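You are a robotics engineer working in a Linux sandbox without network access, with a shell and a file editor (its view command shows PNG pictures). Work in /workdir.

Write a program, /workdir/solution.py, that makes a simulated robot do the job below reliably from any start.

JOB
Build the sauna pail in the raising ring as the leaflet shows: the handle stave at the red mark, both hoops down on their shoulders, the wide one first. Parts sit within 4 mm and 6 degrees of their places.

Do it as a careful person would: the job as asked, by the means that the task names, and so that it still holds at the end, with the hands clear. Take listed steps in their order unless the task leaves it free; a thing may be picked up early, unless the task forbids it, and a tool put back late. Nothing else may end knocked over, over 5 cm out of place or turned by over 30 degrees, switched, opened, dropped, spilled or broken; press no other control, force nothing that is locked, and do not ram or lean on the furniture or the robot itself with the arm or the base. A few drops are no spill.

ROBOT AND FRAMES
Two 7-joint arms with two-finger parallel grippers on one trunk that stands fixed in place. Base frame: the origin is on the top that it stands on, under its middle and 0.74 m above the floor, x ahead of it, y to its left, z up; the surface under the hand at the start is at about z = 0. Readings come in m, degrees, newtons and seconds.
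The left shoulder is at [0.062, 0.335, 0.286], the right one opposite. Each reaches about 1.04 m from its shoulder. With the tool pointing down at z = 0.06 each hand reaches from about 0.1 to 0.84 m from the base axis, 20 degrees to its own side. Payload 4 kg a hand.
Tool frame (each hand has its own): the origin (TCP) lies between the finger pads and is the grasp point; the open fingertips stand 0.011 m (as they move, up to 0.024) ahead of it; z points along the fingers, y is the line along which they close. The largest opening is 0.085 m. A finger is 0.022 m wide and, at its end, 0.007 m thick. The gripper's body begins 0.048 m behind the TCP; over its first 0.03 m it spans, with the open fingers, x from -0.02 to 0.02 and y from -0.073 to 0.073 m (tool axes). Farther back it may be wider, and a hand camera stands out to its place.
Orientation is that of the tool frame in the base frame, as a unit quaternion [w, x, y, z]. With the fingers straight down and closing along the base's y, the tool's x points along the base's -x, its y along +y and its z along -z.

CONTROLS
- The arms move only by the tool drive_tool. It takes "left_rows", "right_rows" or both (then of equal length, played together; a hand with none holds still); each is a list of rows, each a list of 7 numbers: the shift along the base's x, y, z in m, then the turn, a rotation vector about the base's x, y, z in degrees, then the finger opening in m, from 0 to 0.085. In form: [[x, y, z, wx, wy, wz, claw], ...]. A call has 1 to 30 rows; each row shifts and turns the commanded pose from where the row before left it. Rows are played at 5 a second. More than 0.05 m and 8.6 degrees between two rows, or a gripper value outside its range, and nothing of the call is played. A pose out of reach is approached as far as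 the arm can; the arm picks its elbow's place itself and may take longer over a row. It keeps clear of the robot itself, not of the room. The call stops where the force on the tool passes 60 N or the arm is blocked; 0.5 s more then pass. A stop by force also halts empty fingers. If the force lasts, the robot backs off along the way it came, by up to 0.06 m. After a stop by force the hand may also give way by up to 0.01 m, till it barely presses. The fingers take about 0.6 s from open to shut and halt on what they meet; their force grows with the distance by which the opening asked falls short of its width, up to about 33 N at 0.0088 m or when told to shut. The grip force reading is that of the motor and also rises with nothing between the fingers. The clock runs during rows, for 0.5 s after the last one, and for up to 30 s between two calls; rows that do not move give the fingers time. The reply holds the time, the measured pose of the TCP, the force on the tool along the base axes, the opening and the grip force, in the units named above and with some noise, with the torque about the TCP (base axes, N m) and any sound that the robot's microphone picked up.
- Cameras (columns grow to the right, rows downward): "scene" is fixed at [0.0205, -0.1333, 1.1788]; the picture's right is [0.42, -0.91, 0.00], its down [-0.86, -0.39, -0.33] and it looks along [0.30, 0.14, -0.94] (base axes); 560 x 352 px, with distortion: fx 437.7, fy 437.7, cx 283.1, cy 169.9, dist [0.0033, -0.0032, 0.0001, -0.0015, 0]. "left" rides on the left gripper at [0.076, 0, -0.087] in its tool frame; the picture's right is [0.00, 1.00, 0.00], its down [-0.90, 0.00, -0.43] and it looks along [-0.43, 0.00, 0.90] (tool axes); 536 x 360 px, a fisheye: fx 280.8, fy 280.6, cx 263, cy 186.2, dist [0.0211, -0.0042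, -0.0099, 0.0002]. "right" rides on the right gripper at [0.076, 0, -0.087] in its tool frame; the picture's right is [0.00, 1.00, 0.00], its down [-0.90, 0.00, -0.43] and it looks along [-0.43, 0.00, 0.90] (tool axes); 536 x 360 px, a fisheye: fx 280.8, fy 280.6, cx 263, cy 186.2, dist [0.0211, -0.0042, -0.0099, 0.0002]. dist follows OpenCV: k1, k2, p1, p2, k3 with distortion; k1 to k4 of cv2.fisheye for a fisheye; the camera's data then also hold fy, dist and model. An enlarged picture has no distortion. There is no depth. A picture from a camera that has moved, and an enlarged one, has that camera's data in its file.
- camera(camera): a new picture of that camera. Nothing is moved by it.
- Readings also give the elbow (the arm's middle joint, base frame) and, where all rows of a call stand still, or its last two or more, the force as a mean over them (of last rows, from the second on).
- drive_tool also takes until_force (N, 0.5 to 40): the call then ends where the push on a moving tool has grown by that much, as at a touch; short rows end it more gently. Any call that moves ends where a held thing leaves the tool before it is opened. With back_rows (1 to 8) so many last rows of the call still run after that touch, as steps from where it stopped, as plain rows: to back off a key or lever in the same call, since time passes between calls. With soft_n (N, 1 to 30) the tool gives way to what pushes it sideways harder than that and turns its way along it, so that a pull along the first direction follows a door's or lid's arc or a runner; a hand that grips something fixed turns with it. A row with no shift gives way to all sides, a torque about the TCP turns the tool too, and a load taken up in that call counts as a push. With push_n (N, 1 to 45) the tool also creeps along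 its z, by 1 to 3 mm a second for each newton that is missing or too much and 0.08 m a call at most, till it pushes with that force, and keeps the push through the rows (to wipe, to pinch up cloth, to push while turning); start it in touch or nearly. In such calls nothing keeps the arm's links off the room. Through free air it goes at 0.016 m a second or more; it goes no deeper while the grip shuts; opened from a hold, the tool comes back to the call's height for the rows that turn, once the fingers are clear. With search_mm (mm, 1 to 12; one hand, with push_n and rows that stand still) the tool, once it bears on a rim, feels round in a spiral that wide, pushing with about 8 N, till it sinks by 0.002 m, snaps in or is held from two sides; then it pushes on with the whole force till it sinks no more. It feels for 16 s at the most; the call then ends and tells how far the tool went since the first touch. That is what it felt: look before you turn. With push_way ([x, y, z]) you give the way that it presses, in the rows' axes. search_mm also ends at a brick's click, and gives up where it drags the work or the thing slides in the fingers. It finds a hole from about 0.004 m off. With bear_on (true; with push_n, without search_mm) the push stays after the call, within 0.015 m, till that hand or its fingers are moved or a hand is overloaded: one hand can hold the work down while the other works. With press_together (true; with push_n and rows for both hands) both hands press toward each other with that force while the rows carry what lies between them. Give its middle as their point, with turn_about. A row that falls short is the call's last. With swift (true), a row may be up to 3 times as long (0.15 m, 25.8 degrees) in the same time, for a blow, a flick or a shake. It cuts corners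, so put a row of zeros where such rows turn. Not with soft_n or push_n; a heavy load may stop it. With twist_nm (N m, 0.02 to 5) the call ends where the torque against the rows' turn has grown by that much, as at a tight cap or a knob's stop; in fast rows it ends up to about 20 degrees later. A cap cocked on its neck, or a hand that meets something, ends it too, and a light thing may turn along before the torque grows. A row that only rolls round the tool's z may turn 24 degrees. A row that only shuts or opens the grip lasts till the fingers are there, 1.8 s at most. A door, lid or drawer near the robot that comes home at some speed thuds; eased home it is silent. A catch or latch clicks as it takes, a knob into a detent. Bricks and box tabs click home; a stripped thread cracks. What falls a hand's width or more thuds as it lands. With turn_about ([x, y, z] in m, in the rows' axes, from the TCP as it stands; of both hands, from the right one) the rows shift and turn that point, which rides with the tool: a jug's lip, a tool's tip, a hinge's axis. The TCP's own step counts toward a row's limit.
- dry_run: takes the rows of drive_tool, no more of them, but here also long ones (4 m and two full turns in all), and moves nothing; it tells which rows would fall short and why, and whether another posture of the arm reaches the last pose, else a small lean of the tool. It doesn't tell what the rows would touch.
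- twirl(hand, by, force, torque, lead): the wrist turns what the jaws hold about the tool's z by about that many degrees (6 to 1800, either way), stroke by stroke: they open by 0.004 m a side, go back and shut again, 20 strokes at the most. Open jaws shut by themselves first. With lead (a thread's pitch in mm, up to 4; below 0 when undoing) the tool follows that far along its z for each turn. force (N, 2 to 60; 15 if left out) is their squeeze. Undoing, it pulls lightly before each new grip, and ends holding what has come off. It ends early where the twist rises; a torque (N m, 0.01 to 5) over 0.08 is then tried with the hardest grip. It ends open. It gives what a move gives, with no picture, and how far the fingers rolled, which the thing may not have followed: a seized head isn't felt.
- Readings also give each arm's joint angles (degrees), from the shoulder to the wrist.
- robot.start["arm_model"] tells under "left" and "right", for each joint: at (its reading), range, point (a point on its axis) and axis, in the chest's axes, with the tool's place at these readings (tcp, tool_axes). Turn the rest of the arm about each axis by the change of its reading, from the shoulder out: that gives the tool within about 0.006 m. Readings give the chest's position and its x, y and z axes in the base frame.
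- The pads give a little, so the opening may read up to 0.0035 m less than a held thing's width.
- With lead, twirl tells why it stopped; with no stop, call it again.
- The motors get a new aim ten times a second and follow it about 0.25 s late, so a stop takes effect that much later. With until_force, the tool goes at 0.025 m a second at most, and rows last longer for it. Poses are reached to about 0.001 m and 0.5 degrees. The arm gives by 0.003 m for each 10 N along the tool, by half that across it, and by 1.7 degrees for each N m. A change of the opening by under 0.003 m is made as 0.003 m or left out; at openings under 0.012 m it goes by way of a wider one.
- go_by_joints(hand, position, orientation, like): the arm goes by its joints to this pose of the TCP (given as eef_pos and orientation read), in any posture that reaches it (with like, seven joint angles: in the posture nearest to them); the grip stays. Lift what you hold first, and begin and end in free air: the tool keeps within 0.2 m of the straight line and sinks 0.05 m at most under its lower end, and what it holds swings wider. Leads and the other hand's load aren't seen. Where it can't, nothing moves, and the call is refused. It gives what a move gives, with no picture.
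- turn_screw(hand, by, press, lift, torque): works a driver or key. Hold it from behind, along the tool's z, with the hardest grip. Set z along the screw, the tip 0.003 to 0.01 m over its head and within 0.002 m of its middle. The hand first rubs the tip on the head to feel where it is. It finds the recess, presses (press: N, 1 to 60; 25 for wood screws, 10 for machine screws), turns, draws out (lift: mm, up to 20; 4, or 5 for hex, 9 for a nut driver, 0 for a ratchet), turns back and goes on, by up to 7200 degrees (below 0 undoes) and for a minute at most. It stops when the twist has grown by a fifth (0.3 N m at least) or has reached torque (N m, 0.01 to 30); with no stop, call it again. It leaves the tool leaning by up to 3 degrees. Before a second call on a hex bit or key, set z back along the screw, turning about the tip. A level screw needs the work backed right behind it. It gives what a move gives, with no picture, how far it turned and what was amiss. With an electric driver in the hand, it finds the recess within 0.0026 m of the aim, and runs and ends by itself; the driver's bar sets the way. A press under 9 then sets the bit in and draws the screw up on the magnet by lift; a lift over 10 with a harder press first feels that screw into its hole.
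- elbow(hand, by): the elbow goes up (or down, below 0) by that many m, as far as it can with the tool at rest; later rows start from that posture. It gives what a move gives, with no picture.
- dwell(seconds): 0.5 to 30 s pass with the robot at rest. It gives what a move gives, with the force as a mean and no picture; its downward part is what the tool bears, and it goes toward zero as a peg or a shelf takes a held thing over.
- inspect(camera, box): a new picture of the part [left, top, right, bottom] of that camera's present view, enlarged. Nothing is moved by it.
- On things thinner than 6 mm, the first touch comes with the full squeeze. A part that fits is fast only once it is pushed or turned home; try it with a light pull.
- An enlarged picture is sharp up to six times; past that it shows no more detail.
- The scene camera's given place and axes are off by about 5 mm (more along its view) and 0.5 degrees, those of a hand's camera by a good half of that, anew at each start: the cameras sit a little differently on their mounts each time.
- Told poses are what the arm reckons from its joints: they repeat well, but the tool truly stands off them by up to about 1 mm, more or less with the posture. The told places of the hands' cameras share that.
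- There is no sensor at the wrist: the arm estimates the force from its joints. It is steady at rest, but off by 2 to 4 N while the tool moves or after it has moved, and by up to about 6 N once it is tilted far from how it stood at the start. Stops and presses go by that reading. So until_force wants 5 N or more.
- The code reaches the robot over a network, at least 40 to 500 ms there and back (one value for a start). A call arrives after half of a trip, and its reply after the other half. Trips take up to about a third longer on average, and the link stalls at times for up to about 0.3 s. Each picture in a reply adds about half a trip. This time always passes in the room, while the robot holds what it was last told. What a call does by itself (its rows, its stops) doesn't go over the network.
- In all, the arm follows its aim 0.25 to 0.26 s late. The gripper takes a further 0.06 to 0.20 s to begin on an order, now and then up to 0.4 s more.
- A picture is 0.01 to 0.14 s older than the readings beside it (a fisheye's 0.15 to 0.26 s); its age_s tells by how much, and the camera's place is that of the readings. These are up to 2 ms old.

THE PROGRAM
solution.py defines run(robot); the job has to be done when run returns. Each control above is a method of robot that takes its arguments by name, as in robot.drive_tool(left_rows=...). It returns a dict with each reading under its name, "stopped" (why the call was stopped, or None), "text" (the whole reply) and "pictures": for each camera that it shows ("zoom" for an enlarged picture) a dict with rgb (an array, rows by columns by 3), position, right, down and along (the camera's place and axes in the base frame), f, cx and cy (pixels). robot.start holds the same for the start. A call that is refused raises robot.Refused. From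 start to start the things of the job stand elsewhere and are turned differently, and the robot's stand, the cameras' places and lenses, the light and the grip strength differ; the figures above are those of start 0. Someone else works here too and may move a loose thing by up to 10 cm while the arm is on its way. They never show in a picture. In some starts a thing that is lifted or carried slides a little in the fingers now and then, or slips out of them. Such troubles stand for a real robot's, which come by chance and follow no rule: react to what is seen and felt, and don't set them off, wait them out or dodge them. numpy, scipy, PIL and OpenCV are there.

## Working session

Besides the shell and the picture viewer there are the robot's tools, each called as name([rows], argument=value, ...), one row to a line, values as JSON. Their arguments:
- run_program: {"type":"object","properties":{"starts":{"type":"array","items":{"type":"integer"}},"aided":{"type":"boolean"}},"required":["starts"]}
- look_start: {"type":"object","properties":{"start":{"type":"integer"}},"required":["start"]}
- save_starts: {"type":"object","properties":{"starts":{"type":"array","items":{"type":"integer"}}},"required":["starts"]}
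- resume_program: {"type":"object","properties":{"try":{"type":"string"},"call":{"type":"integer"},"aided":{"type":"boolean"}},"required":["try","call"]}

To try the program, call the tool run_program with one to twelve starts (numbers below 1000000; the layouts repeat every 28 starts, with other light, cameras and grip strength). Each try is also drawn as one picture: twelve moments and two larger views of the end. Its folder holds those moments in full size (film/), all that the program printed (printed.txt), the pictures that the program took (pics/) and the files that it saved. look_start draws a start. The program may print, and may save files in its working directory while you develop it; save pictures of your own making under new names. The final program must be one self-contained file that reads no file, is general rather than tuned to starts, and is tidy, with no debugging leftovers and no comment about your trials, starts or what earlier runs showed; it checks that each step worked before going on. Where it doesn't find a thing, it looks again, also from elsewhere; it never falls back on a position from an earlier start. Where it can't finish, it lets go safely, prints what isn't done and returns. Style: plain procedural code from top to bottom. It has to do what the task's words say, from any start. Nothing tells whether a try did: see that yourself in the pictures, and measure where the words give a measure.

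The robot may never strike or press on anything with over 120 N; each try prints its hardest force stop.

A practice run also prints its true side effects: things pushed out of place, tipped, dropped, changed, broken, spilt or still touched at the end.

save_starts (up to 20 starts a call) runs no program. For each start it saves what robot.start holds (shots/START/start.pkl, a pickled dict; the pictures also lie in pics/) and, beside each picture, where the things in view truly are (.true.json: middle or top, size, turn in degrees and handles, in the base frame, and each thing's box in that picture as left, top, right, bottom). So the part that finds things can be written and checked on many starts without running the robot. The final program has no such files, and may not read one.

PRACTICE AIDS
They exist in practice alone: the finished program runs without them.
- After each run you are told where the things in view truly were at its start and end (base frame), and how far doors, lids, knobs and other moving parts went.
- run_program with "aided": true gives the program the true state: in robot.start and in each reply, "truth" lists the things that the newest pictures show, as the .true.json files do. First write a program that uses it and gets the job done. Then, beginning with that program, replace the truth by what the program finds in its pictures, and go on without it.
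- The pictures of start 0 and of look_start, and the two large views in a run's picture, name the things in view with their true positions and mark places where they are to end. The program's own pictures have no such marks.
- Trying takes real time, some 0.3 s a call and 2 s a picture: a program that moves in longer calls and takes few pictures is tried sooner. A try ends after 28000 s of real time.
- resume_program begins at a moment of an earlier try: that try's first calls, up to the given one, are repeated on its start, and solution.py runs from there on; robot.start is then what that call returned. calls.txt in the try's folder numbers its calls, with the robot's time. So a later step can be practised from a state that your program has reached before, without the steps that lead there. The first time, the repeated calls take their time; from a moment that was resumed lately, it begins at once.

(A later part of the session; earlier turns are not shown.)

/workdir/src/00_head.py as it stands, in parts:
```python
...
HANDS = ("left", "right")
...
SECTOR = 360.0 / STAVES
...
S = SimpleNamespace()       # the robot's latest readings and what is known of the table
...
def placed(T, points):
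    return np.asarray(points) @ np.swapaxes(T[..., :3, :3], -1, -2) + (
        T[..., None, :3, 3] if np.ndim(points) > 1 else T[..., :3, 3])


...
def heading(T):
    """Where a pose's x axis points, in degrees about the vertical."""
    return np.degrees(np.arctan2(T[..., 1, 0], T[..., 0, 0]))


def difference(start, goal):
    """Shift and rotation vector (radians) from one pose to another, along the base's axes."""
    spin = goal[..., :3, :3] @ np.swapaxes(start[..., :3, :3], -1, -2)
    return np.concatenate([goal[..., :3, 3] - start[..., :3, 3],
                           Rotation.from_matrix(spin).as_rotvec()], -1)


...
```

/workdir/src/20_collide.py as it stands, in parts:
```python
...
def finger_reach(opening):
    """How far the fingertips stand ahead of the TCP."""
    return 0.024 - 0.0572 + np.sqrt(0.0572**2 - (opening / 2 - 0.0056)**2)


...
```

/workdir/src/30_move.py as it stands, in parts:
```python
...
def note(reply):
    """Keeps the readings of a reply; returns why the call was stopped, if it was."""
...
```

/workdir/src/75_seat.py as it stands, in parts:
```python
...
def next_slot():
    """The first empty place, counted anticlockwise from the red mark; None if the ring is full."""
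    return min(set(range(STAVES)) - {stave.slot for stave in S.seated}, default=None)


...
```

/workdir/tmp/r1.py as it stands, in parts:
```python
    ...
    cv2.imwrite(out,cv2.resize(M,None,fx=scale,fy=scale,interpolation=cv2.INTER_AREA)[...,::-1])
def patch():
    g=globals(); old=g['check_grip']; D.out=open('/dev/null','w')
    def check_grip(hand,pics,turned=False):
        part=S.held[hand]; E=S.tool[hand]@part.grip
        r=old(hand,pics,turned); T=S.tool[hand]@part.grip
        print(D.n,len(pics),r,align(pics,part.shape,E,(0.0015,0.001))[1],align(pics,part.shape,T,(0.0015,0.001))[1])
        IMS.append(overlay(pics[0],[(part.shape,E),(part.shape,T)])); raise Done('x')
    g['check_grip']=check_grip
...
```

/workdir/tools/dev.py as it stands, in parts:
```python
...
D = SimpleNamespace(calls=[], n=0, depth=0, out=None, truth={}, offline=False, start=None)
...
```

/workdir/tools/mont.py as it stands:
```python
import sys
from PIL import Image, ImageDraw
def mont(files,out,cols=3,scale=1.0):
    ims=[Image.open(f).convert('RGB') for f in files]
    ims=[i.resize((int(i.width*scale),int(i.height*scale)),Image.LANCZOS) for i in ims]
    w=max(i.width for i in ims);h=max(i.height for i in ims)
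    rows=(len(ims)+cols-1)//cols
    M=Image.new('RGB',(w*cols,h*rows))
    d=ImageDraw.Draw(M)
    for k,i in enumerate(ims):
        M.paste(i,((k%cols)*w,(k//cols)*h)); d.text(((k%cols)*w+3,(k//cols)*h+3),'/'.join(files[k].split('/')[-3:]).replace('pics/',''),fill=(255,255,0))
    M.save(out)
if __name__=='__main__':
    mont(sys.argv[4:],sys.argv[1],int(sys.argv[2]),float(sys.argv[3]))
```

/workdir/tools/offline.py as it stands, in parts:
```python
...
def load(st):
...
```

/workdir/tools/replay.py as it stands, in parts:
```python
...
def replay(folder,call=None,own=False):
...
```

```bash
cd /workdir && cat > tmp/t_tips.py <<'EOF'
exec(open('tools/offline.py').read())
for r in sys.argv[1:]:
    C=pickle.load(open(f'runs/{r}/calls.pkl','rb')); ck=sorted(glob.glob(f'runs/{r}/ck_*.pkl'))[0]
    state,st=pickle.load(open(ck,'rb')); vars(S).update(state)
    print(r,S.ring[:2,3],heading(S.ring).round(2),{h:(S.zeros[h].round(2),(difference(np.eye(4),S.mount_error[h])*1000).round(1)) for h in HANDS})
    for k,(name,kw,rep) in enumerate(C):
        if name=='drive_tool' and not isinstance(rep,str):
            h='left' if 'left_rows' in kw else 'right'; rows=np.array(kw[h+'_rows'])
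            if not rows.any() and rep[h+'_grip_width']>0.025:
                note(rep); T=S.tool[h]; w=S.width[h]+0.002; tip=finger_reach(w)
                c=placed(T,[(x,y*w/2,tip) for x in(-0.011,0.011) for y in(-1,1)])
                told=T[2,3]-rep[h+'_eef_pos'][2]
                lost=[j for j in range(k,min(k+9,len(C))) if not isinstance(C[j][2],str) and 'left the tool' in (C[j][2].get('stopped') or '')]
                print('  ',k,h[0],'w %.1f'%(S.width[h]*1000),'corners z',(c[:,2]*1000).round(1),'corr %.1f'%(told*1000),'Fz',S.force[h][2],'grip',rep[h+'_finger_force'],'LOST' if lost else '')
EOF
python3 tmp/t_tips.py 009_start0 009_start2 009_start5 009_start9
```

```text
009_start0 [ 0.321  -0.0602] -0.03 {'left': (array([-0.15, -0.06, -0.04, -0.  , -0.02, -0.09,  0.01]), array([ 0.1,  0.7,  5.9, -1.4, -1.8, -0.3])), 'right': (array([-0.05,  0.04,  0.05,  0.  ,  0.03, -0.02,  0.04]), array([-2.8, -0.1, -2.4,  1.5, -2.2, -3.1]))}
   48 r w 37.5 corners z [3.5 2.2 4.1 2.8] corr -0.5 Fz -0.6 grip 32.3 
   94 l w 40.8 corners z [4.9 2.  5.4 2.5] corr 0.5 Fz 1.6 grip 32.9 
   223 r w 40.8 corners z [27.6 28.  26.5 26.9] corr -0.2 Fz -0.8 grip 32.1 
   292 r w 40.0 corners z [2.7 5.4 3.2 6. ] corr -0.3 Fz -0.2 grip 33.2 
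   332 l w 41.3 corners z [5.9 3.  5.3 2.4] corr 0.5 Fz -0.4 grip 32.6 
   371 l w 40.0 corners z [37.  38.  47.9 48.9] corr 0.2 Fz 0.5 grip 32.8 
   437 r w 40.8 corners z [1.8 4.7 2.2 5.1] corr -0.2 Fz 0.8 grip 32.9 
   479 r w 40.8 corners z [23.5 14.1 15.1  5.7] corr -0.4 Fz -0.3 grip 32.7 
   519 r w 41.6 corners z [2.7 5.8 2.2 5.3] corr -0.3 Fz -0.7 grip 32.7 
009_start2 [0.3198 0.1396] 0.01 {'left': (array([-0.07,  0.11, -0.11, -0.05,  0.07, -0.09,  0.05]), array([-1.5,  2.6,  1.7, -0.3, -0.2,  3.6])), 'right': (array([ 0.04, -0.02,  0.07,  0.04,  0.  ,  0.04,  0.03]), array([-3.1,  0.8, -3.6, -3.7,  1.7, -0.1]))}
   47 l w 37.2 corners z [4.  1.7 4.5 2.2] corr -0.8 Fz 0.3 grip 39.1 
   154 r w 38.9 corners z [ 2.9  9.3  9.1 15.4] corr -0.1 Fz 2.5 grip 39.2 LOST
   183 r w 41.3 corners z [2.2 2.7 8.2 8.7] corr -0.1 Fz 1.2 grip 39.1 
   231 l w 40.3 corners z [10.5  7.4  5.4  2.2] corr -0.5 Fz 0.5 grip 38.7 
   272 l w 40.3 corners z [31.6 30.6 31.  30. ] corr -0.6 Fz 0.6 grip 38.8 
   317 l w 40.8 corners z [12.1  7.6 17.8 13.2] corr -0.9 Fz 0.6 grip 38.5 
   377 l w 41.5 corners z [12.  15.   1.5  4.6] corr -0.5 Fz -1.0 grip 39.1 
   423 r w 40.8 corners z [ 1.7  6.3  6.9 11.5] corr 0.2 Fz -0.7 grip 38.8 LOST
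   450 l w 40.8 corners z [28.3 28.7 28.  28.4] corr -0.5 Fz 0.9 grip 38.2 
009_start5 [ 0.2704 -0.1098] 0.01 {'left': (array([ 0.02, -0.02,  0.03, -0.02,  0.01, -0.02,  0.03]), array([ 0.1,  0. ,  0.2, -2.1, -3.8,  0.6])), 'right': (array([-0.09, -0.07, -0.05, -0.01, -0.02, -0.01, -0.01]), array([-1.2, -0.2, -4.2, -0.8,  0.8,  1.3]))}
   46 l w 37.6 corners z [2.2 4.1 1.9 3.8] corr 0.1 Fz 0.4 grip 30.7 
   88 r w 41.3 corners z [21.1 22.7 15.3 16.8] corr 0.5 Fz 1.5 grip 30.3 
   191 l w 40.9 corners z [23.8 26.  25.3 27.5] corr 0.1 Fz 0.7 grip 30.6 
   230 r w 41.3 corners z [4.8 2.  4.4 1.5] corr 0.4 Fz 0.9 grip 31.4 
   269 r w 41.3 corners z [26.7 25.7 32.4 31.4] corr 0.1 Fz 3.6 grip 31.0 
   309 l w 42.2 corners z [3.  1.8 3.1 1.9] corr 0.2 Fz 1.7 grip 30.8 
   419 l w 40.9 corners z [1.9 6.1 1.6 5.9] corr 0.1 Fz 0.7 grip 31.1 
   457 r w 41.3 corners z [ 5.  13.7  4.2 12.9] corr 0.7 Fz 2.3 grip 30.7 
   535 l w 41.3 corners z [27.8 28.4 27.5 28.2] corr 0.2 Fz 0.5 grip 30.0 
   575 r w 41.3 corners z [1.9 2.9 1.6 2.6] corr 0.7 Fz 1.1 grip 30.5 
   618 r w 40.9 corners z [2.6 7.  2.9 7.3] corr 0.5 Fz 0.9 grip 30.5 
   671 r w 41.3 corners z [ 5.1  1.6 10.3  6.8] corr 0.2 Fz 1.1 grip 30.2 
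009_start9 [ 0.3202 -0.0604] -0.04 {'left': (array([-0.05, -0.05,  0.07,  0.  , -0.07, -0.01, -0.01]), array([ 1.4, -0.1,  0.7,  3.6, -1.2, -2. ])), 'right': (array([-0.05, -0.01,  0.05, -0.04, -0.02, -0.01, -0.03]), array([-0.9, -4.4,  4.6, -3.8,  1.6,  3.3]))}
   47 r w 37.2 corners z [5.5 3.  5.9 3.4] corr 0.1 Fz 1.4 grip 43.2 
   93 l w 38.4 corners z [1.4 1.9 1.8 2.3] corr 0.2 Fz 0.4 grip 43.4 
   246 l w 40.8 corners z [31.7 32.4 38.5 39.3] corr 0.2 Fz -1.0 grip 43.5 
   318 l w 41.2 corners z [5.4 2.4 5.3 2.3] corr 0.2 Fz 1.8 grip 43.2 LOST
   352 l w 41.2 corners z [4.  2.  4.5 2.6] corr 0.3 Fz -0.3 grip 43.8 
   393 l w 40.8 corners z [1.6 2.4 2.2 3. ] corr 0.2 Fz -0.9 grip 43.9 
   435 r w 41.2 corners z [14.7 12.2  4.1  1.6] corr -0.1 Fz -0.5 grip 43.8 
   485 l w 41.2 corners z [4.1 2.4 3.9 2.2] corr 0.4 Fz 1.5 grip 44.0 
   528 r w 41.2 corners z [ 8.  13.4  2.6  8. ] corr 0.0 Fz -0.9 grip 43.0 
   574 r w 40.8 corners z [11.7 11.3 17.5 17.2] corr 0.0 Fz 2.8 grip 43.9 
```

```bash
cd /workdir && cat > tmp/t_seat.py <<'EOF'
exec(open('tools/offline.py').read())
for r in sys.argv[1:]:
    C=pickle.load(open(f'runs/{r}/calls.pkl','rb')); cks=sorted(glob.glob(f'runs/{r}/ck_*.pkl'),key=lambda f:int(f.split('_')[-1][:-4]))
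    state,st=pickle.load(open(cks[0],'rb')); c=np.array([round(state['ring'][0,3],2),round(state['ring'][1,3],2)])
    print(r); last=0
    for k,(name,kw,rep) in enumerate(C):
        if name=='inspect' and C[k-1][0]=='inspect' and rep.get('truth'):
            out={}
            for t in rep['truth']:
                d=np.array(t['centre'][:2])-c
                if 'stave' in t['name'] and np.hypot(*d)<0.075 and abs(t['foot_top_z'][0]-0.012)<0.002:
                    a=np.degrees(np.arctan2(d[1],d[0])); s=int(round(a/SECTOR)); out[s%11]='%d:%+.0f/%+.1f/%+.0f'%(s%11,(np.hypot(*d)-0.0668)*1000,np.radians(a-s*SECTOR)*66.8,(t['yaw']-s*SECTOR+180)%360-180)
            if len(out)!=last: print('  ',k,' '.join(out[s] for s in sorted(out))); last=len(out)
EOF
python3 tmp/t_seat.py 009_start0 009_start2 009_start5 009_start9
```

```text
009_start0
   81 0:-3/+1.0/+0
   123 0:-3/+0.0/-1 1:+1/-0.5/-1
   181 0:-3/+0.0/-1 1:+1/-0.5/-1 2:+0/-0.1/-0
   252 0:-3/+0.0/-1 1:+1/-0.5/-1 2:+0/-0.1/+1 3:+1/+0.4/+1
   321 0:-3/+0.0/-1 1:+1/-0.5/-1 2:+0/-0.1/+1 3:+1/+0.4/+1 4:-0/+0.5/+0
   360 0:-3/+0.0/-1 1:+1/-0.5/-1 2:+0/-0.1/+1 3:+1/+0.4/-0 4:+1/-0.1/+0 5:+1/+1.0/+0
   397 0:-3/+0.0/-1 1:+1/-0.5/-1 2:+0/-0.1/+1 3:+1/+0.4/-0 4:+1/-0.1/+0 5:+1/+0.1/-1 6:+1/-1.0/-0
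   425 0:-3/+0.0/-1 1:+1/-0.5/-1 2:+0/-0.1/+1 3:+1/+0.4/-0 4:+1/-0.1/+0 5:+1/+0.1/-1 6:+1/-1.0/-0 7:-0/+0.9/-0
   466 0:-3/+0.0/-1 1:+1/-0.5/-1 2:+0/-0.1/+1 3:+1/+0.4/-0 4:+1/-0.1/+0 5:+1/+0.1/-1 6:+1/-1.0/-0 7:+1/+0.1/+1 8:+1/+0.6/+0
   507 0:-3/+0.0/-1 1:+1/-0.5/-1 2:+0/-0.1/+1 3:+1/+0.4/-0 4:+1/-0.1/+0 5:+1/+0.1/-1 6:+1/-1.0/-0 7:+1/+0.1/+1 8:-0/-0.5/+0 9:-0/-0.8/+0
   548 0:-1/+0.0/+0 1:+1/-0.5/-1 2:+0/-0.1/+1 3:+1/+0.4/-0 4:+1/-0.1/+0 5:+1/+0.1/-1 6:+1/-1.0/-0 7:+1/+0.1/+1 8:-0/-0.5/+0 9:-0/-0.8/+0 10:+0/-0.8/+1
009_start2
   79 0:-2/+0.0/+0
   215 0:-1/+0.0/+0 1:-1/+0.6/+0
   259 0:-2/+0.0/+0 1:+0/+0.8/+0 2:+1/+1.2/-0
   305 0:-2/+0.0/+0 1:+1/+0.3/+0 2:+0/-0.1/-1 3:+1/+0.4/-1
   364 0:-2/+0.0/+0 1:+1/+0.3/+0 2:+0/-0.1/-1 3:+1/-0.6/-1 4:+0/+1.3/+1
   410 0:-2/+0.0/+0 1:+1/+0.3/+0 2:+0/-0.1/-1 3:+1/-0.6/-1 4:+1/+0.6/+0 5:+1/+0.1/-1
   486 0:-2/+0.0/+0 1:+1/+0.3/+0 2:+0/-0.1/-1 3:+1/-0.6/-1 4:+1/+0.6/+0 5:+1/+0.1/-1 6:+0/+1.2/-0
009_start5
   76 0:-2/+0.0/-1
   118 0:-2/+0.0/-1 1:+1/-0.5/-2
   218 0:-2/+0.0/-1 1:+1/-0.5/-2 2:+0/-0.1/-1
   257 0:-2/+0.0/-1 1:+1/-0.5/-2 2:+0/-0.1/-1 3:+1/+0.4/+1
   298 0:-2/+0.0/-1 1:+1/-0.5/-2 2:+0/-0.1/-1 3:+1/+0.4/+1 4:+1/-0.1/-1
   340 0:-2/+0.0/-1 1:+1/-0.5/-2 2:+0/-0.1/-1 3:+1/+0.4/-0 4:+1/-0.1/+0 5:+1/+1.0/-1
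   400 0:-1/-1.0/-2 1:+1/-1.9/-2 2:+1/-1.9/-2 3:+1/-2.6/-2 4:+1/-2.9/-3
   446 0:-1/-1.0/-2 1:+1/-1.9/-2 2:+1/-1.9/-2 3:+1/-2.6/-2 4:+1/-2.9/-3 5:-0/-0.2/+0
   564 0:-1/-1.0/-2 1:+1/-1.9/-2 2:+1/-1.9/-2 3:+1/-2.6/-2 4:+1/-2.9/-3 5:+1/-2.1/-2 6:+1/-1.0/-0
   605 0:-1/-1.0/-2 1:+1/-1.9/-2 2:+1/-1.9/-2 3:+1/-2.6/-2 4:+1/-2.9/-3 5:+1/-2.1/-2 6:+1/-1.0/-0 7:+1/+0.1/+1
   647 0:-1/-1.0/-2 1:+1/-1.9/-2 2:+1/-1.9/-2 3:+1/-2.6/-2 4:+1/-2.9/-3 5:+1/-2.1/-2 6:+1/-1.0/-0 7:+0/-1.3/-0 8:-0/-0.5/+0
   699 0:-1/-1.0/-2 1:+1/-1.9/-2 2:+1/-1.9/-2 3:+1/-2.6/-2 4:+1/-2.9/-3 5:+1/-2.1/-2 6:+1/-1.0/-0 7:+0/-1.3/-0 8:+1/-0.4/+0 9:+0/+0.1/+0
009_start9
   80 0:-5/+0.0/+0
   127 0:-5/+0.0/+0 1:+0/+0.8/-1
   157 0:-3/+0.0/+0 1:+1/-0.5/-1 2:-1/-0.5/-1
   187 0:-3/+0.0/+0 1:+1/-0.5/-1 2:-1/-0.5/-1 3:+1/+1.3/+1
   274 0:-3/+0.0/+0 1:+1/-0.5/-1 2:-0/-1.5/+1 3:+1/-0.6/-1 4:+1/-0.1/-1
   382 0:-3/+0.0/+0 1:+1/-0.5/-1 2:-0/-1.5/+1 3:+1/-0.6/-1 4:+1/-0.1/-1 5:-0/-0.2/-2
   424 0:-3/+0.0/+0 1:+1/-0.5/-1 2:-0/-1.5/+1 3:+1/-0.6/-1 4:+1/-0.1/-1 5:-0/-0.2/-2 6:-0/+0.2/-0
   471 0:-3/+0.0/+0 1:+1/-0.5/-1 2:-0/-1.5/+1 3:+1/-0.6/-1 4:+1/-0.1/-1 5:-0/-0.2/-2 6:-0/+0.2/-0 7:+1/+0.1/+1
   517 0:-3/+0.0/+0 1:+1/-0.5/-1 2:-0/-1.5/+1 3:+1/-0.6/-1 4:+1/-0.1/-1 5:-0/-0.2/-2 6:+1/-0.1/-0 7:+1/-0.6/-1 8:+0/-1.5/-1
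   561 0:-3/+0.0/+0 1:+1/-0.5/-1 2:-0/-1.5/+1 3:+1/-0.6/-1 4:+1/-0.1/-1 5:-0/-0.2/-2 6:+1/-0.1/-0 7:+0/-1.3/-1 8:+0/-1.5/-1 9:+0/+0.1/+1
   608 0:+0/+0.0/+0 1:+1/-0.5/+0 2:+1/-1.0/+1 3:+1/-0.6/-1 4:+1/-0.1/-1 5:-0/-0.2/-2 6:+1/-0.1/-0 7:+0/-1.3/-1 8:+0/-1.5/-1 9:+0/+0.1/+1 10:+1/+0.5/+2
```

```bash
cd /workdir && cat > tmp/r2.py <<'EOF'
exec(open('tmp/r1.py').read().split("def patch")[0])
def patch():
    g=globals(); old=g['check_grip']; D.out=open('/dev/null','w'); oldw=g['watch']; flag=[0]
    def watch(h): flag[0]=1; return oldw(h)
    def check_grip(hand,pics,turned=False):
        part=S.held[hand]; r=old(hand,pics,turned)
        if flag[0] and part.shape in (S.plain,S.handle):
            G=part.grip; sg=np.sign(G[1,0]); top=part.shape.corners[:,2].max(); T=S.tool[hand]@G
            c=placed(T,[0.0025,0,0.036] if part.shape is S.handle else [0,0,0]); t=min(D.truth,key=lambda t:np.linalg.norm(t['centre']-c)); e=(t['centre']-c)@T[:3,:3]*1000
            print(D.n,hand[0],'slot',next_slot(),'cam',int(sg),'y top %.1f foot %.1f lean %.1f roll %.1f'%(sg*placed(G,[0,0,top-0.01])[1]*1000,sg*placed(G,[0,0,-0.0575])[1]*1000,sg*np.degrees(G[1,2]),sg*np.degrees(G[1,1])),'| truth-mine',e.round(1),'yaw %.1f'%((t['yaw']-heading(T)+180)%360-180))
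        flag[0]=0; return r
    g['check_grip']=check_grip; g['watch']=watch
for r in sys.argv[1:]:
    print(r); replay('runs/'+r,int(sorted(glob.glob(f'runs/{r}/ck_*'),key=lambda f:int(f.split('_')[-1][:-4]))[0].split('_')[-1][:-4]),True)
EOF
(OMP_NUM_THREADS=1 python3 tmp/r2.py 009_start5 009_start2 > tmp/p0.txt 2>&1 & OMP_NUM_THREADS=1 python3 tmp/r2.py 009_start0 009_start9 > tmp/p1.txt 2>&1; wait); grep -hv Setback tmp/p0.txt tmp/p1.txt | cut -c1-150
```

```text
009_start5
68 r slot 0 cam 1 y top -1.4 foot 4.2 lean -1.8 roll -0.6 | truth-mine [-0.5 -0.8  1.1] yaw -0.7
110 l slot 1 cam 1 y top 1.2 foot 1.9 lean -0.4 roll -1.9 | truth-mine [-0.2  1.   1.2] yaw -1.4
138 r slot 2 cam 1 y top -1.0 foot -1.0 lean 0.0 roll 4.0 | truth-mine [1.7 0.6 1.9] yaw 4.2
146 r slot 2 cam 1 y top -1.2 foot -1.1 lean -0.1 roll 4.0 | truth-mine [2.2 0.4 1.4] yaw 4.6
154 r slot 2 cam 1 y top -1.2 foot -0.8 lean -0.2 roll 4.1 | truth-mine [ 2.  -0.   1.2] yaw 4.8
210 r slot 2 cam 1 y top 0.1 foot 0.7 lean -0.4 roll -1.7 | truth-mine [0.7 0.8 1.2] yaw -1.6
249 l slot 3 cam 1 y top 0.8 foot 0.2 lean 0.3 roll 0.8 | truth-mine [ 0.9  0.5 -0. ] yaw 1.3
290 l slot 4 cam 1 y top 1.1 foot 1.2 lean -0.1 roll -1.0 | truth-mine [-0.5  0.7  0.1] yaw -0.9
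332 r slot 5 cam -1 y top 1.7 foot 0.8 lean 0.5 roll -0.3 | truth-mine [ 0.  -0.7  2.1] yaw -0.2
437 r slot 5 cam -1 y top 1.9 foot 0.4 lean 0.8 roll -0.1 | truth-mine [-0.3 -0.6  1.4] yaw -0.2
479 l slot 6 cam 1 y top 0.7 foot -1.2 lean 1.0 roll 4.5 | truth-mine [ 1.5 -0.4  0.7] yaw 4.1
488 l slot 6 cam 1 y top 1.0 foot -1.3 lean 1.2 roll 4.1 | truth-mine [ 1.1 -0.5  0. ] yaw 4.3
497 l slot 6 cam 1 y top 0.8 foot -0.9 lean 0.9 roll 4.4 | truth-mine [ 1.3 -0.3 -0.1] yaw 3.9
555 r slot 6 cam -1 y top 1.4 foot 1.9 lean -0.3 roll 0.3 | truth-mine [-0.5 -0.6  0.8] yaw -0.4
596 l slot 7 cam -1 y top 0.6 foot 0.2 lean 0.2 roll 1.4 | truth-mine [ 0.1 -1.   0.8] yaw 1.6
638 l slot 8 cam -1 y top 0.3 foot 1.0 lean -0.4 roll 0.1 | truth-mine [ 0.2 -0.3 -0.2] yaw 0.4
690 l slot 9 cam -1 y top -0.3 foot 1.2 lean -0.8 roll -0.1 | truth-mine [ 0.  -1.   0.8] yaw -0.0
seated 10 hoops 0 setbacks 5 clock 1969.9 calls 712
009_start2
71 r slot 0 cam 1 y top -1.4 foot 2.7 lean -1.3 roll -0.2 | truth-mine [-0.8  0.1  2. ] yaw -0.4
207 l slot 1 cam 1 y top 1.3 foot -0.1 lean 0.8 roll 0.2 | truth-mine [0.4 0.7 0.9] yaw 0.3
251 r slot 2 cam 1 y top 0.3 foot 1.1 lean -0.5 roll -1.1 | truth-mine [0.8 0.6 1.1] yaw -0.7
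296 r slot 3 cam 1 y top 0.4 foot 1.2 lean -0.4 roll -2.0 | truth-mine [0.5 0.7 1.5] yaw -1.6
336 r slot 4 cam 1 y top 1.1 foot -0.1 lean 0.6 roll 2.4 | truth-mine [0.7 0.  1.7] yaw 2.3
345 r slot 4 cam 1 y top -0.2 foot -0.4 lean 0.1 roll 2.9 | truth-mine [ 1.8 -0.4  1.9] yaw 2.7
354 r slot 4 cam 1 y top 0.6 foot -0.7 lean 0.7 roll 2.4 | truth-mine [1.  0.1 1.7] yaw 1.7
400 r slot 5 cam -1 y top 1.0 foot -0.0 lean 0.5 roll -1.1 | truth-mine [ 0.6 -0.5  0.1] yaw -0.9
474 r slot 6 cam -1 y top 1.7 foot 1.6 lean 0.0 roll 0.3 | truth-mine [-0.3  0.3  0.5] yaw 0.5
seated 7 hoops 0 setbacks 5 clock 1417.4 calls 502
009_start0
72 l slot 0 cam -1 y top -1.2 foot 1.3 lean -0.8 roll -0.2 | truth-mine [-1.4  0.5 -0.8] yaw 0.1
114 r slot 1 cam 1 y top 0.6 foot 1.2 lean -0.3 roll -1.4 | truth-mine [-0.2  1.   0.8] yaw -1.1
172 l slot 2 cam 1 y top 1.2 foot 1.7 lean -0.3 roll -0.7 | truth-mine [-1.   0.6  1.1] yaw -0.9
243 l slot 3 cam 1 y top 0.8 foot -0.4 lean 0.7 roll 1.0 | truth-mine [0.2 1.  1.6] yaw 0.6
312 l slot 4 cam 1 y top 1.3 foot -0.1 lean 0.7 roll 0.2 | truth-mine [ 0.9  1.3 -0.7] yaw 0.6
351 r slot 5 cam -1 y top 1.5 foot 1.7 lean -0.1 roll 0.1 | truth-mine [0.3 0.7 0.2] yaw 0.3
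388 r slot 6 cam -1 y top 1.4 foot 0.8 lean 0.3 roll -0.1 | truth-mine [ 0.2 -0.8  0.3] yaw 0.2
416 l slot 7 cam -1 y top 0.9 foot 0.7 lean 0.1 roll 0.7 | truth-mine [ 1.1 -0.8  0.5] yaw 0.0
457 l slot 8 cam -1 y top 0.7 foot 0.6 lean 0.0 roll 0.9 | truth-mine [ 0.7 -1.2  0.7] yaw 0.7
498 l slot 9 cam -1 y top 0.4 foot 1.0 lean -0.3 roll 1.6 | truth-mine [ 0.1 -1.1  1.5] yaw 1.7
539 l slot 10 cam -1 y top 0.4 foot 0.6 lean -0.1 roll 1.1 | truth-mine [-0.4 -0.9  0.8] yaw 0.8
seated 11 hoops 2 setbacks 3 clock 1669.2 calls 603
009_start9
72 l slot 0 cam -1 y top -1.5 foot 2.4 lean -1.3 roll 0.5 | truth-mine [-0.5  0.2 -0.2] yaw 0.5
117 r slot 1 cam -1 y top 1.0 foot 1.6 lean -0.3 roll -0.8 | truth-mine [-0.1  1.2  0.6] yaw -0.8
147 l slot 2 cam 1 y top 1.6 foot 2.0 lean -0.2 roll -1.4 | truth-mine [-0.3  0.5  0.4] yaw -1.7
177 l slot 3 cam 1 y top 1.5 foot 0.6 lean 0.5 roll 2.3 | truth-mine [ 0.6  0.8 -0.8] yaw 2.3
208 l slot 4 cam 1 y top 1.5 foot -0.8 lean 1.3 roll 6.5 | truth-mine [ 2.3 -9.8 -2. ] yaw 6.9
264 r slot 4 cam 1 y top 0.4 foot 0.5 lean -0.0 roll -1.8 | truth-mine [0.9 1.2 0.9] yaw -1.8
372 r slot 5 cam 1 y top 0.5 foot 0.8 lean -0.2 roll -2.2 | truth-mine [0.7 0.3 1.6] yaw -2.5
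413 r slot 6 cam 1 y top 0.2 foot 0.6 lean -0.2 roll -0.6 | truth-mine [ 0.8 -0.3 -0.3] yaw -0.3
460 l slot 7 cam -1 y top -0.2 foot 0.1 lean -0.2 roll 0.5 | truth-mine [ 1.  -0.6  0.8] yaw 0.3
505 r slot 8 cam -1 y top 1.2 foot 0.3 lean 0.5 roll -1.1 | truth-mine [ 0.5 -0.5  0.3] yaw -0.6
549 l slot 9 cam -1 y top 0.5 foot 0.2 lean 0.2 roll 0.8 | truth-mine [0.5 0.3 0.4] yaw 1.1
596 l slot 10 cam -1 y top 0.2 foot 0.6 lean -0.2 roll 1.8 | truth-mine [0.4 1.1 0.1] yaw 1.5
seated 11 hoops 2 setbacks 3 clock 1769.4 calls 664
```

```bash
cd /workdir && python3 - <<'EOF'
import pickle,numpy as np
for r,a,b in (('009_start0',569,577),('009_start0',596,605),('009_start9',631,639),('009_start9',660,668)):
    C=pickle.load(open(f'runs/{r}/calls.pkl','rb'))
    for k in range(a,min(b,len(C))):
        name,kw,rep=C[k]
        if name=='drive_tool':
            h='left' if 'left_rows' in kw else 'right'
            print(r,k,rep[h+'_eef_pos'],rep[h+'_contact_force'],rep[h+'_wrist_torque'],[(t['name'][0],t['centre'],t['tilt'],t['foot_top_z']) for t in rep['truth'] if 'hoop' in t['name'] and t['centre'][2]>0.02])
    print()
EOF
python3 tools/mont.py tmp/a.png 2 1.0 $(ls runs/009_start0/pics/*zoom.png | sort -t/ -k4 -n | tail -2) $(ls runs/009_start9/pics/*zoom.png | sort -t/ -k4 -n | tail -2)
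```

```text
009_start0 570 [0.3063, 0.0163, 0.2536] [0.6, 1.3, -1.3] [-0.14, 0.29, 0.02] [('w', [0.32, -0.06, 0.227], 0, [0.216, 0.239])]
009_start0 571 [0.307, 0.0168, 0.1749] [2.5, 1.0, -1.5] [-0.1, 0.45, 0.1] [('w', [0.32, -0.059, 0.148], 0, [0.136, 0.16])]
009_start0 572 [0.3063, 0.0161, 0.1526] [0.9, 0.5, -1.6] [-0.1, 0.2, 0.06] [('w', [0.32, -0.06, 0.127], 0, [0.115, 0.138])]
009_start0 573 [0.3062, 0.0161, 0.1529] [2.5, 0.2, -0.6] [-0.23, 0.42, 0.01] [('w', [0.32, -0.06, 0.053], 0, [0.042, 0.064])]
009_start0 574 [0.3051, 0.0178, 0.1927] [0.6, 2.0, 1.2] [-0.43, 0.25, -0.01] [('w', [0.32, -0.06, 0.053], 0, [0.042, 0.064])]
009_start0 575 [0.3049, 0.0187, 0.2632] [0.8, 3.8, -0.7] [-0.58, 0.09, 0.09] [('w', [0.32, -0.06, 0.053], 0, [0.042, 0.064])]

009_start0 597 [0.3084, -0.1302, 0.2494] [1.2, -2.1, -2.1] [0.57, 0.22, 0.15] [('w', [0.32, -0.06, 0.053], 0, [0.042, 0.064]), ('n', [0.321, -0.06, 0.227], 0, [0.22, 0.234])]
009_start0 598 [0.3079, -0.1307, 0.1707] [2.0, -2.3, 0.3] [0.5, 0.35, 0.19] [('w', [0.32, -0.06, 0.053], 0, [0.042, 0.064]), ('n', [0.32, -0.06, 0.148], 0, [0.14, 0.155])]
009_start0 599 [0.3099, -0.129, 0.1553] [3.7, -0.1, 2.6] [0.07, 0.51, 0.11] [('w', [0.32, -0.06, 0.053], 0, [0.042, 0.064]), ('n', [0.322, -0.058, 0.134], 3, [0.122, 0.145])]
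009_start0 600 [0.3098, -0.129, 0.1553] [2.3, -0.1, -1.2] [0.22, 0.37, 0.07] [('w', [0.32, -0.06, 0.053], 0, [0.042, 0.064]), ('n', [0.322, -0.058, 0.119], 13, [0.092, 0.145])]
009_start0 601 [0.3086, -0.1304, 0.1944] [1.9, -1.6, -2.0] [0.29, 0.23, 0.08] [('w', [0.32, -0.06, 0.053], 0, [0.042, 0.064]), ('n', [0.322, -0.058, 0.119], 13, [0.092, 0.145])]
009_start0 602 [0.3087, -0.1305, 0.2637] [2.2, -0.6, -2.8] [0.04, 0.15, -0.03] [('w', [0.32, -0.06, 0.053], 0, [0.042, 0.064]), ('n', [0.322, -0.058, 0.119], 13, [0.092, 0.145])]

009_start9 633 [0.2935, -0.1331, 0.2535] [-1.2, 0.6, -2.4] [-0.09, -0.22, -0.15] [('w', [0.32, -0.06, 0.227], 0, [0.216, 0.239])]
009_start9 634 [0.294, -0.1331, 0.1753] [-1.0, 2.0, -1.3] [-0.45, -0.16, 0.13] [('w', [0.32, -0.06, 0.149], 0, [0.138, 0.16])]
009_start9 635 [0.2933, -0.1326, 0.1517] [-1.3, 0.9, 0.4] [-0.15, -0.29, 0.07] [('w', [0.319, -0.06, 0.126], 0, [0.114, 0.138])]
009_start9 636 [0.2933, -0.1326, 0.1522] [-1.5, 0.8, -1.0] [-0.08, -0.45, 0.02] [('w', [0.32, -0.06, 0.053], 0, [0.042, 0.064])]
009_start9 637 [0.2928, -0.1346, 0.1925] [-2.2, 0.6, 0.2] [-0.04, -0.38, -0.06] [('w', [0.32, -0.06, 0.053], 0, [0.042, 0.064])]
009_start9 638 [0.2937, -0.1345, 0.2628] [-1.1, -1.5, -0.3] [0.13, -0.32, -0.07] [('w', [0.32, -0.06, 0.053], 0, [0.042, 0.064])]

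009_start9 661 [0.2903, -0.1262, 0.2492] [0.2, -0.5, -2.9] [0.2, 0.13, 0.06] [('w', [0.32, -0.06, 0.053], 0, [0.042, 0.064]), ('n', [0.319, -0.06, 0.227], 0, [0.219, 0.234])]
009_start9 662 [0.2905, -0.1252, 0.1711] [-0.8, 1.4, -0.6] [-0.06, 0.01, -0.03] [('w', [0.32, -0.06, 0.053], 0, [0.042, 0.064]), ('n', [0.319, -0.059, 0.149], 0, [0.142, 0.156])]
009_start9 663 [0.2904, -0.1261, 0.1529] [-1.2, 0.6, -1.0] [0.11, -0.11, 0.1] [('w', [0.32, -0.06, 0.053], 0, [0.042, 0.064]), ('n', [0.32, -0.061, 0.132], 2, [0.123, 0.142])]
009_start9 664 [0.2904, -0.1262, 0.1529] [-0.1, 0.5, -0.8] [0.09, 0.1, 0.11] [('w', [0.32, -0.06, 0.053], 0, [0.042, 0.064]), ('n', [0.319, -0.06, 0.103], 0, [0.096, 0.11])]
009_start9 665 [0.2899, -0.127, 0.1927] [-0.5, 0.7, -0.8] [-0.04, 0.0, -0.03] [('w', [0.32, -0.06, 0.053], 0, [0.042, 0.064]), ('n', [0.319, -0.06, 0.103], 0, [0.096, 0.11])]
009_start9 666 [0.2901, -0.1267, 0.2626] [-0.2, 1.0, -2.4] [-0.09, 0.1, -0.01] [('w', [0.32, -0.06, 0.053], 0, [0.042, 0.064]), ('n', [0.319, -0.06, 0.103], 0, [0.096, 0.11])]
```

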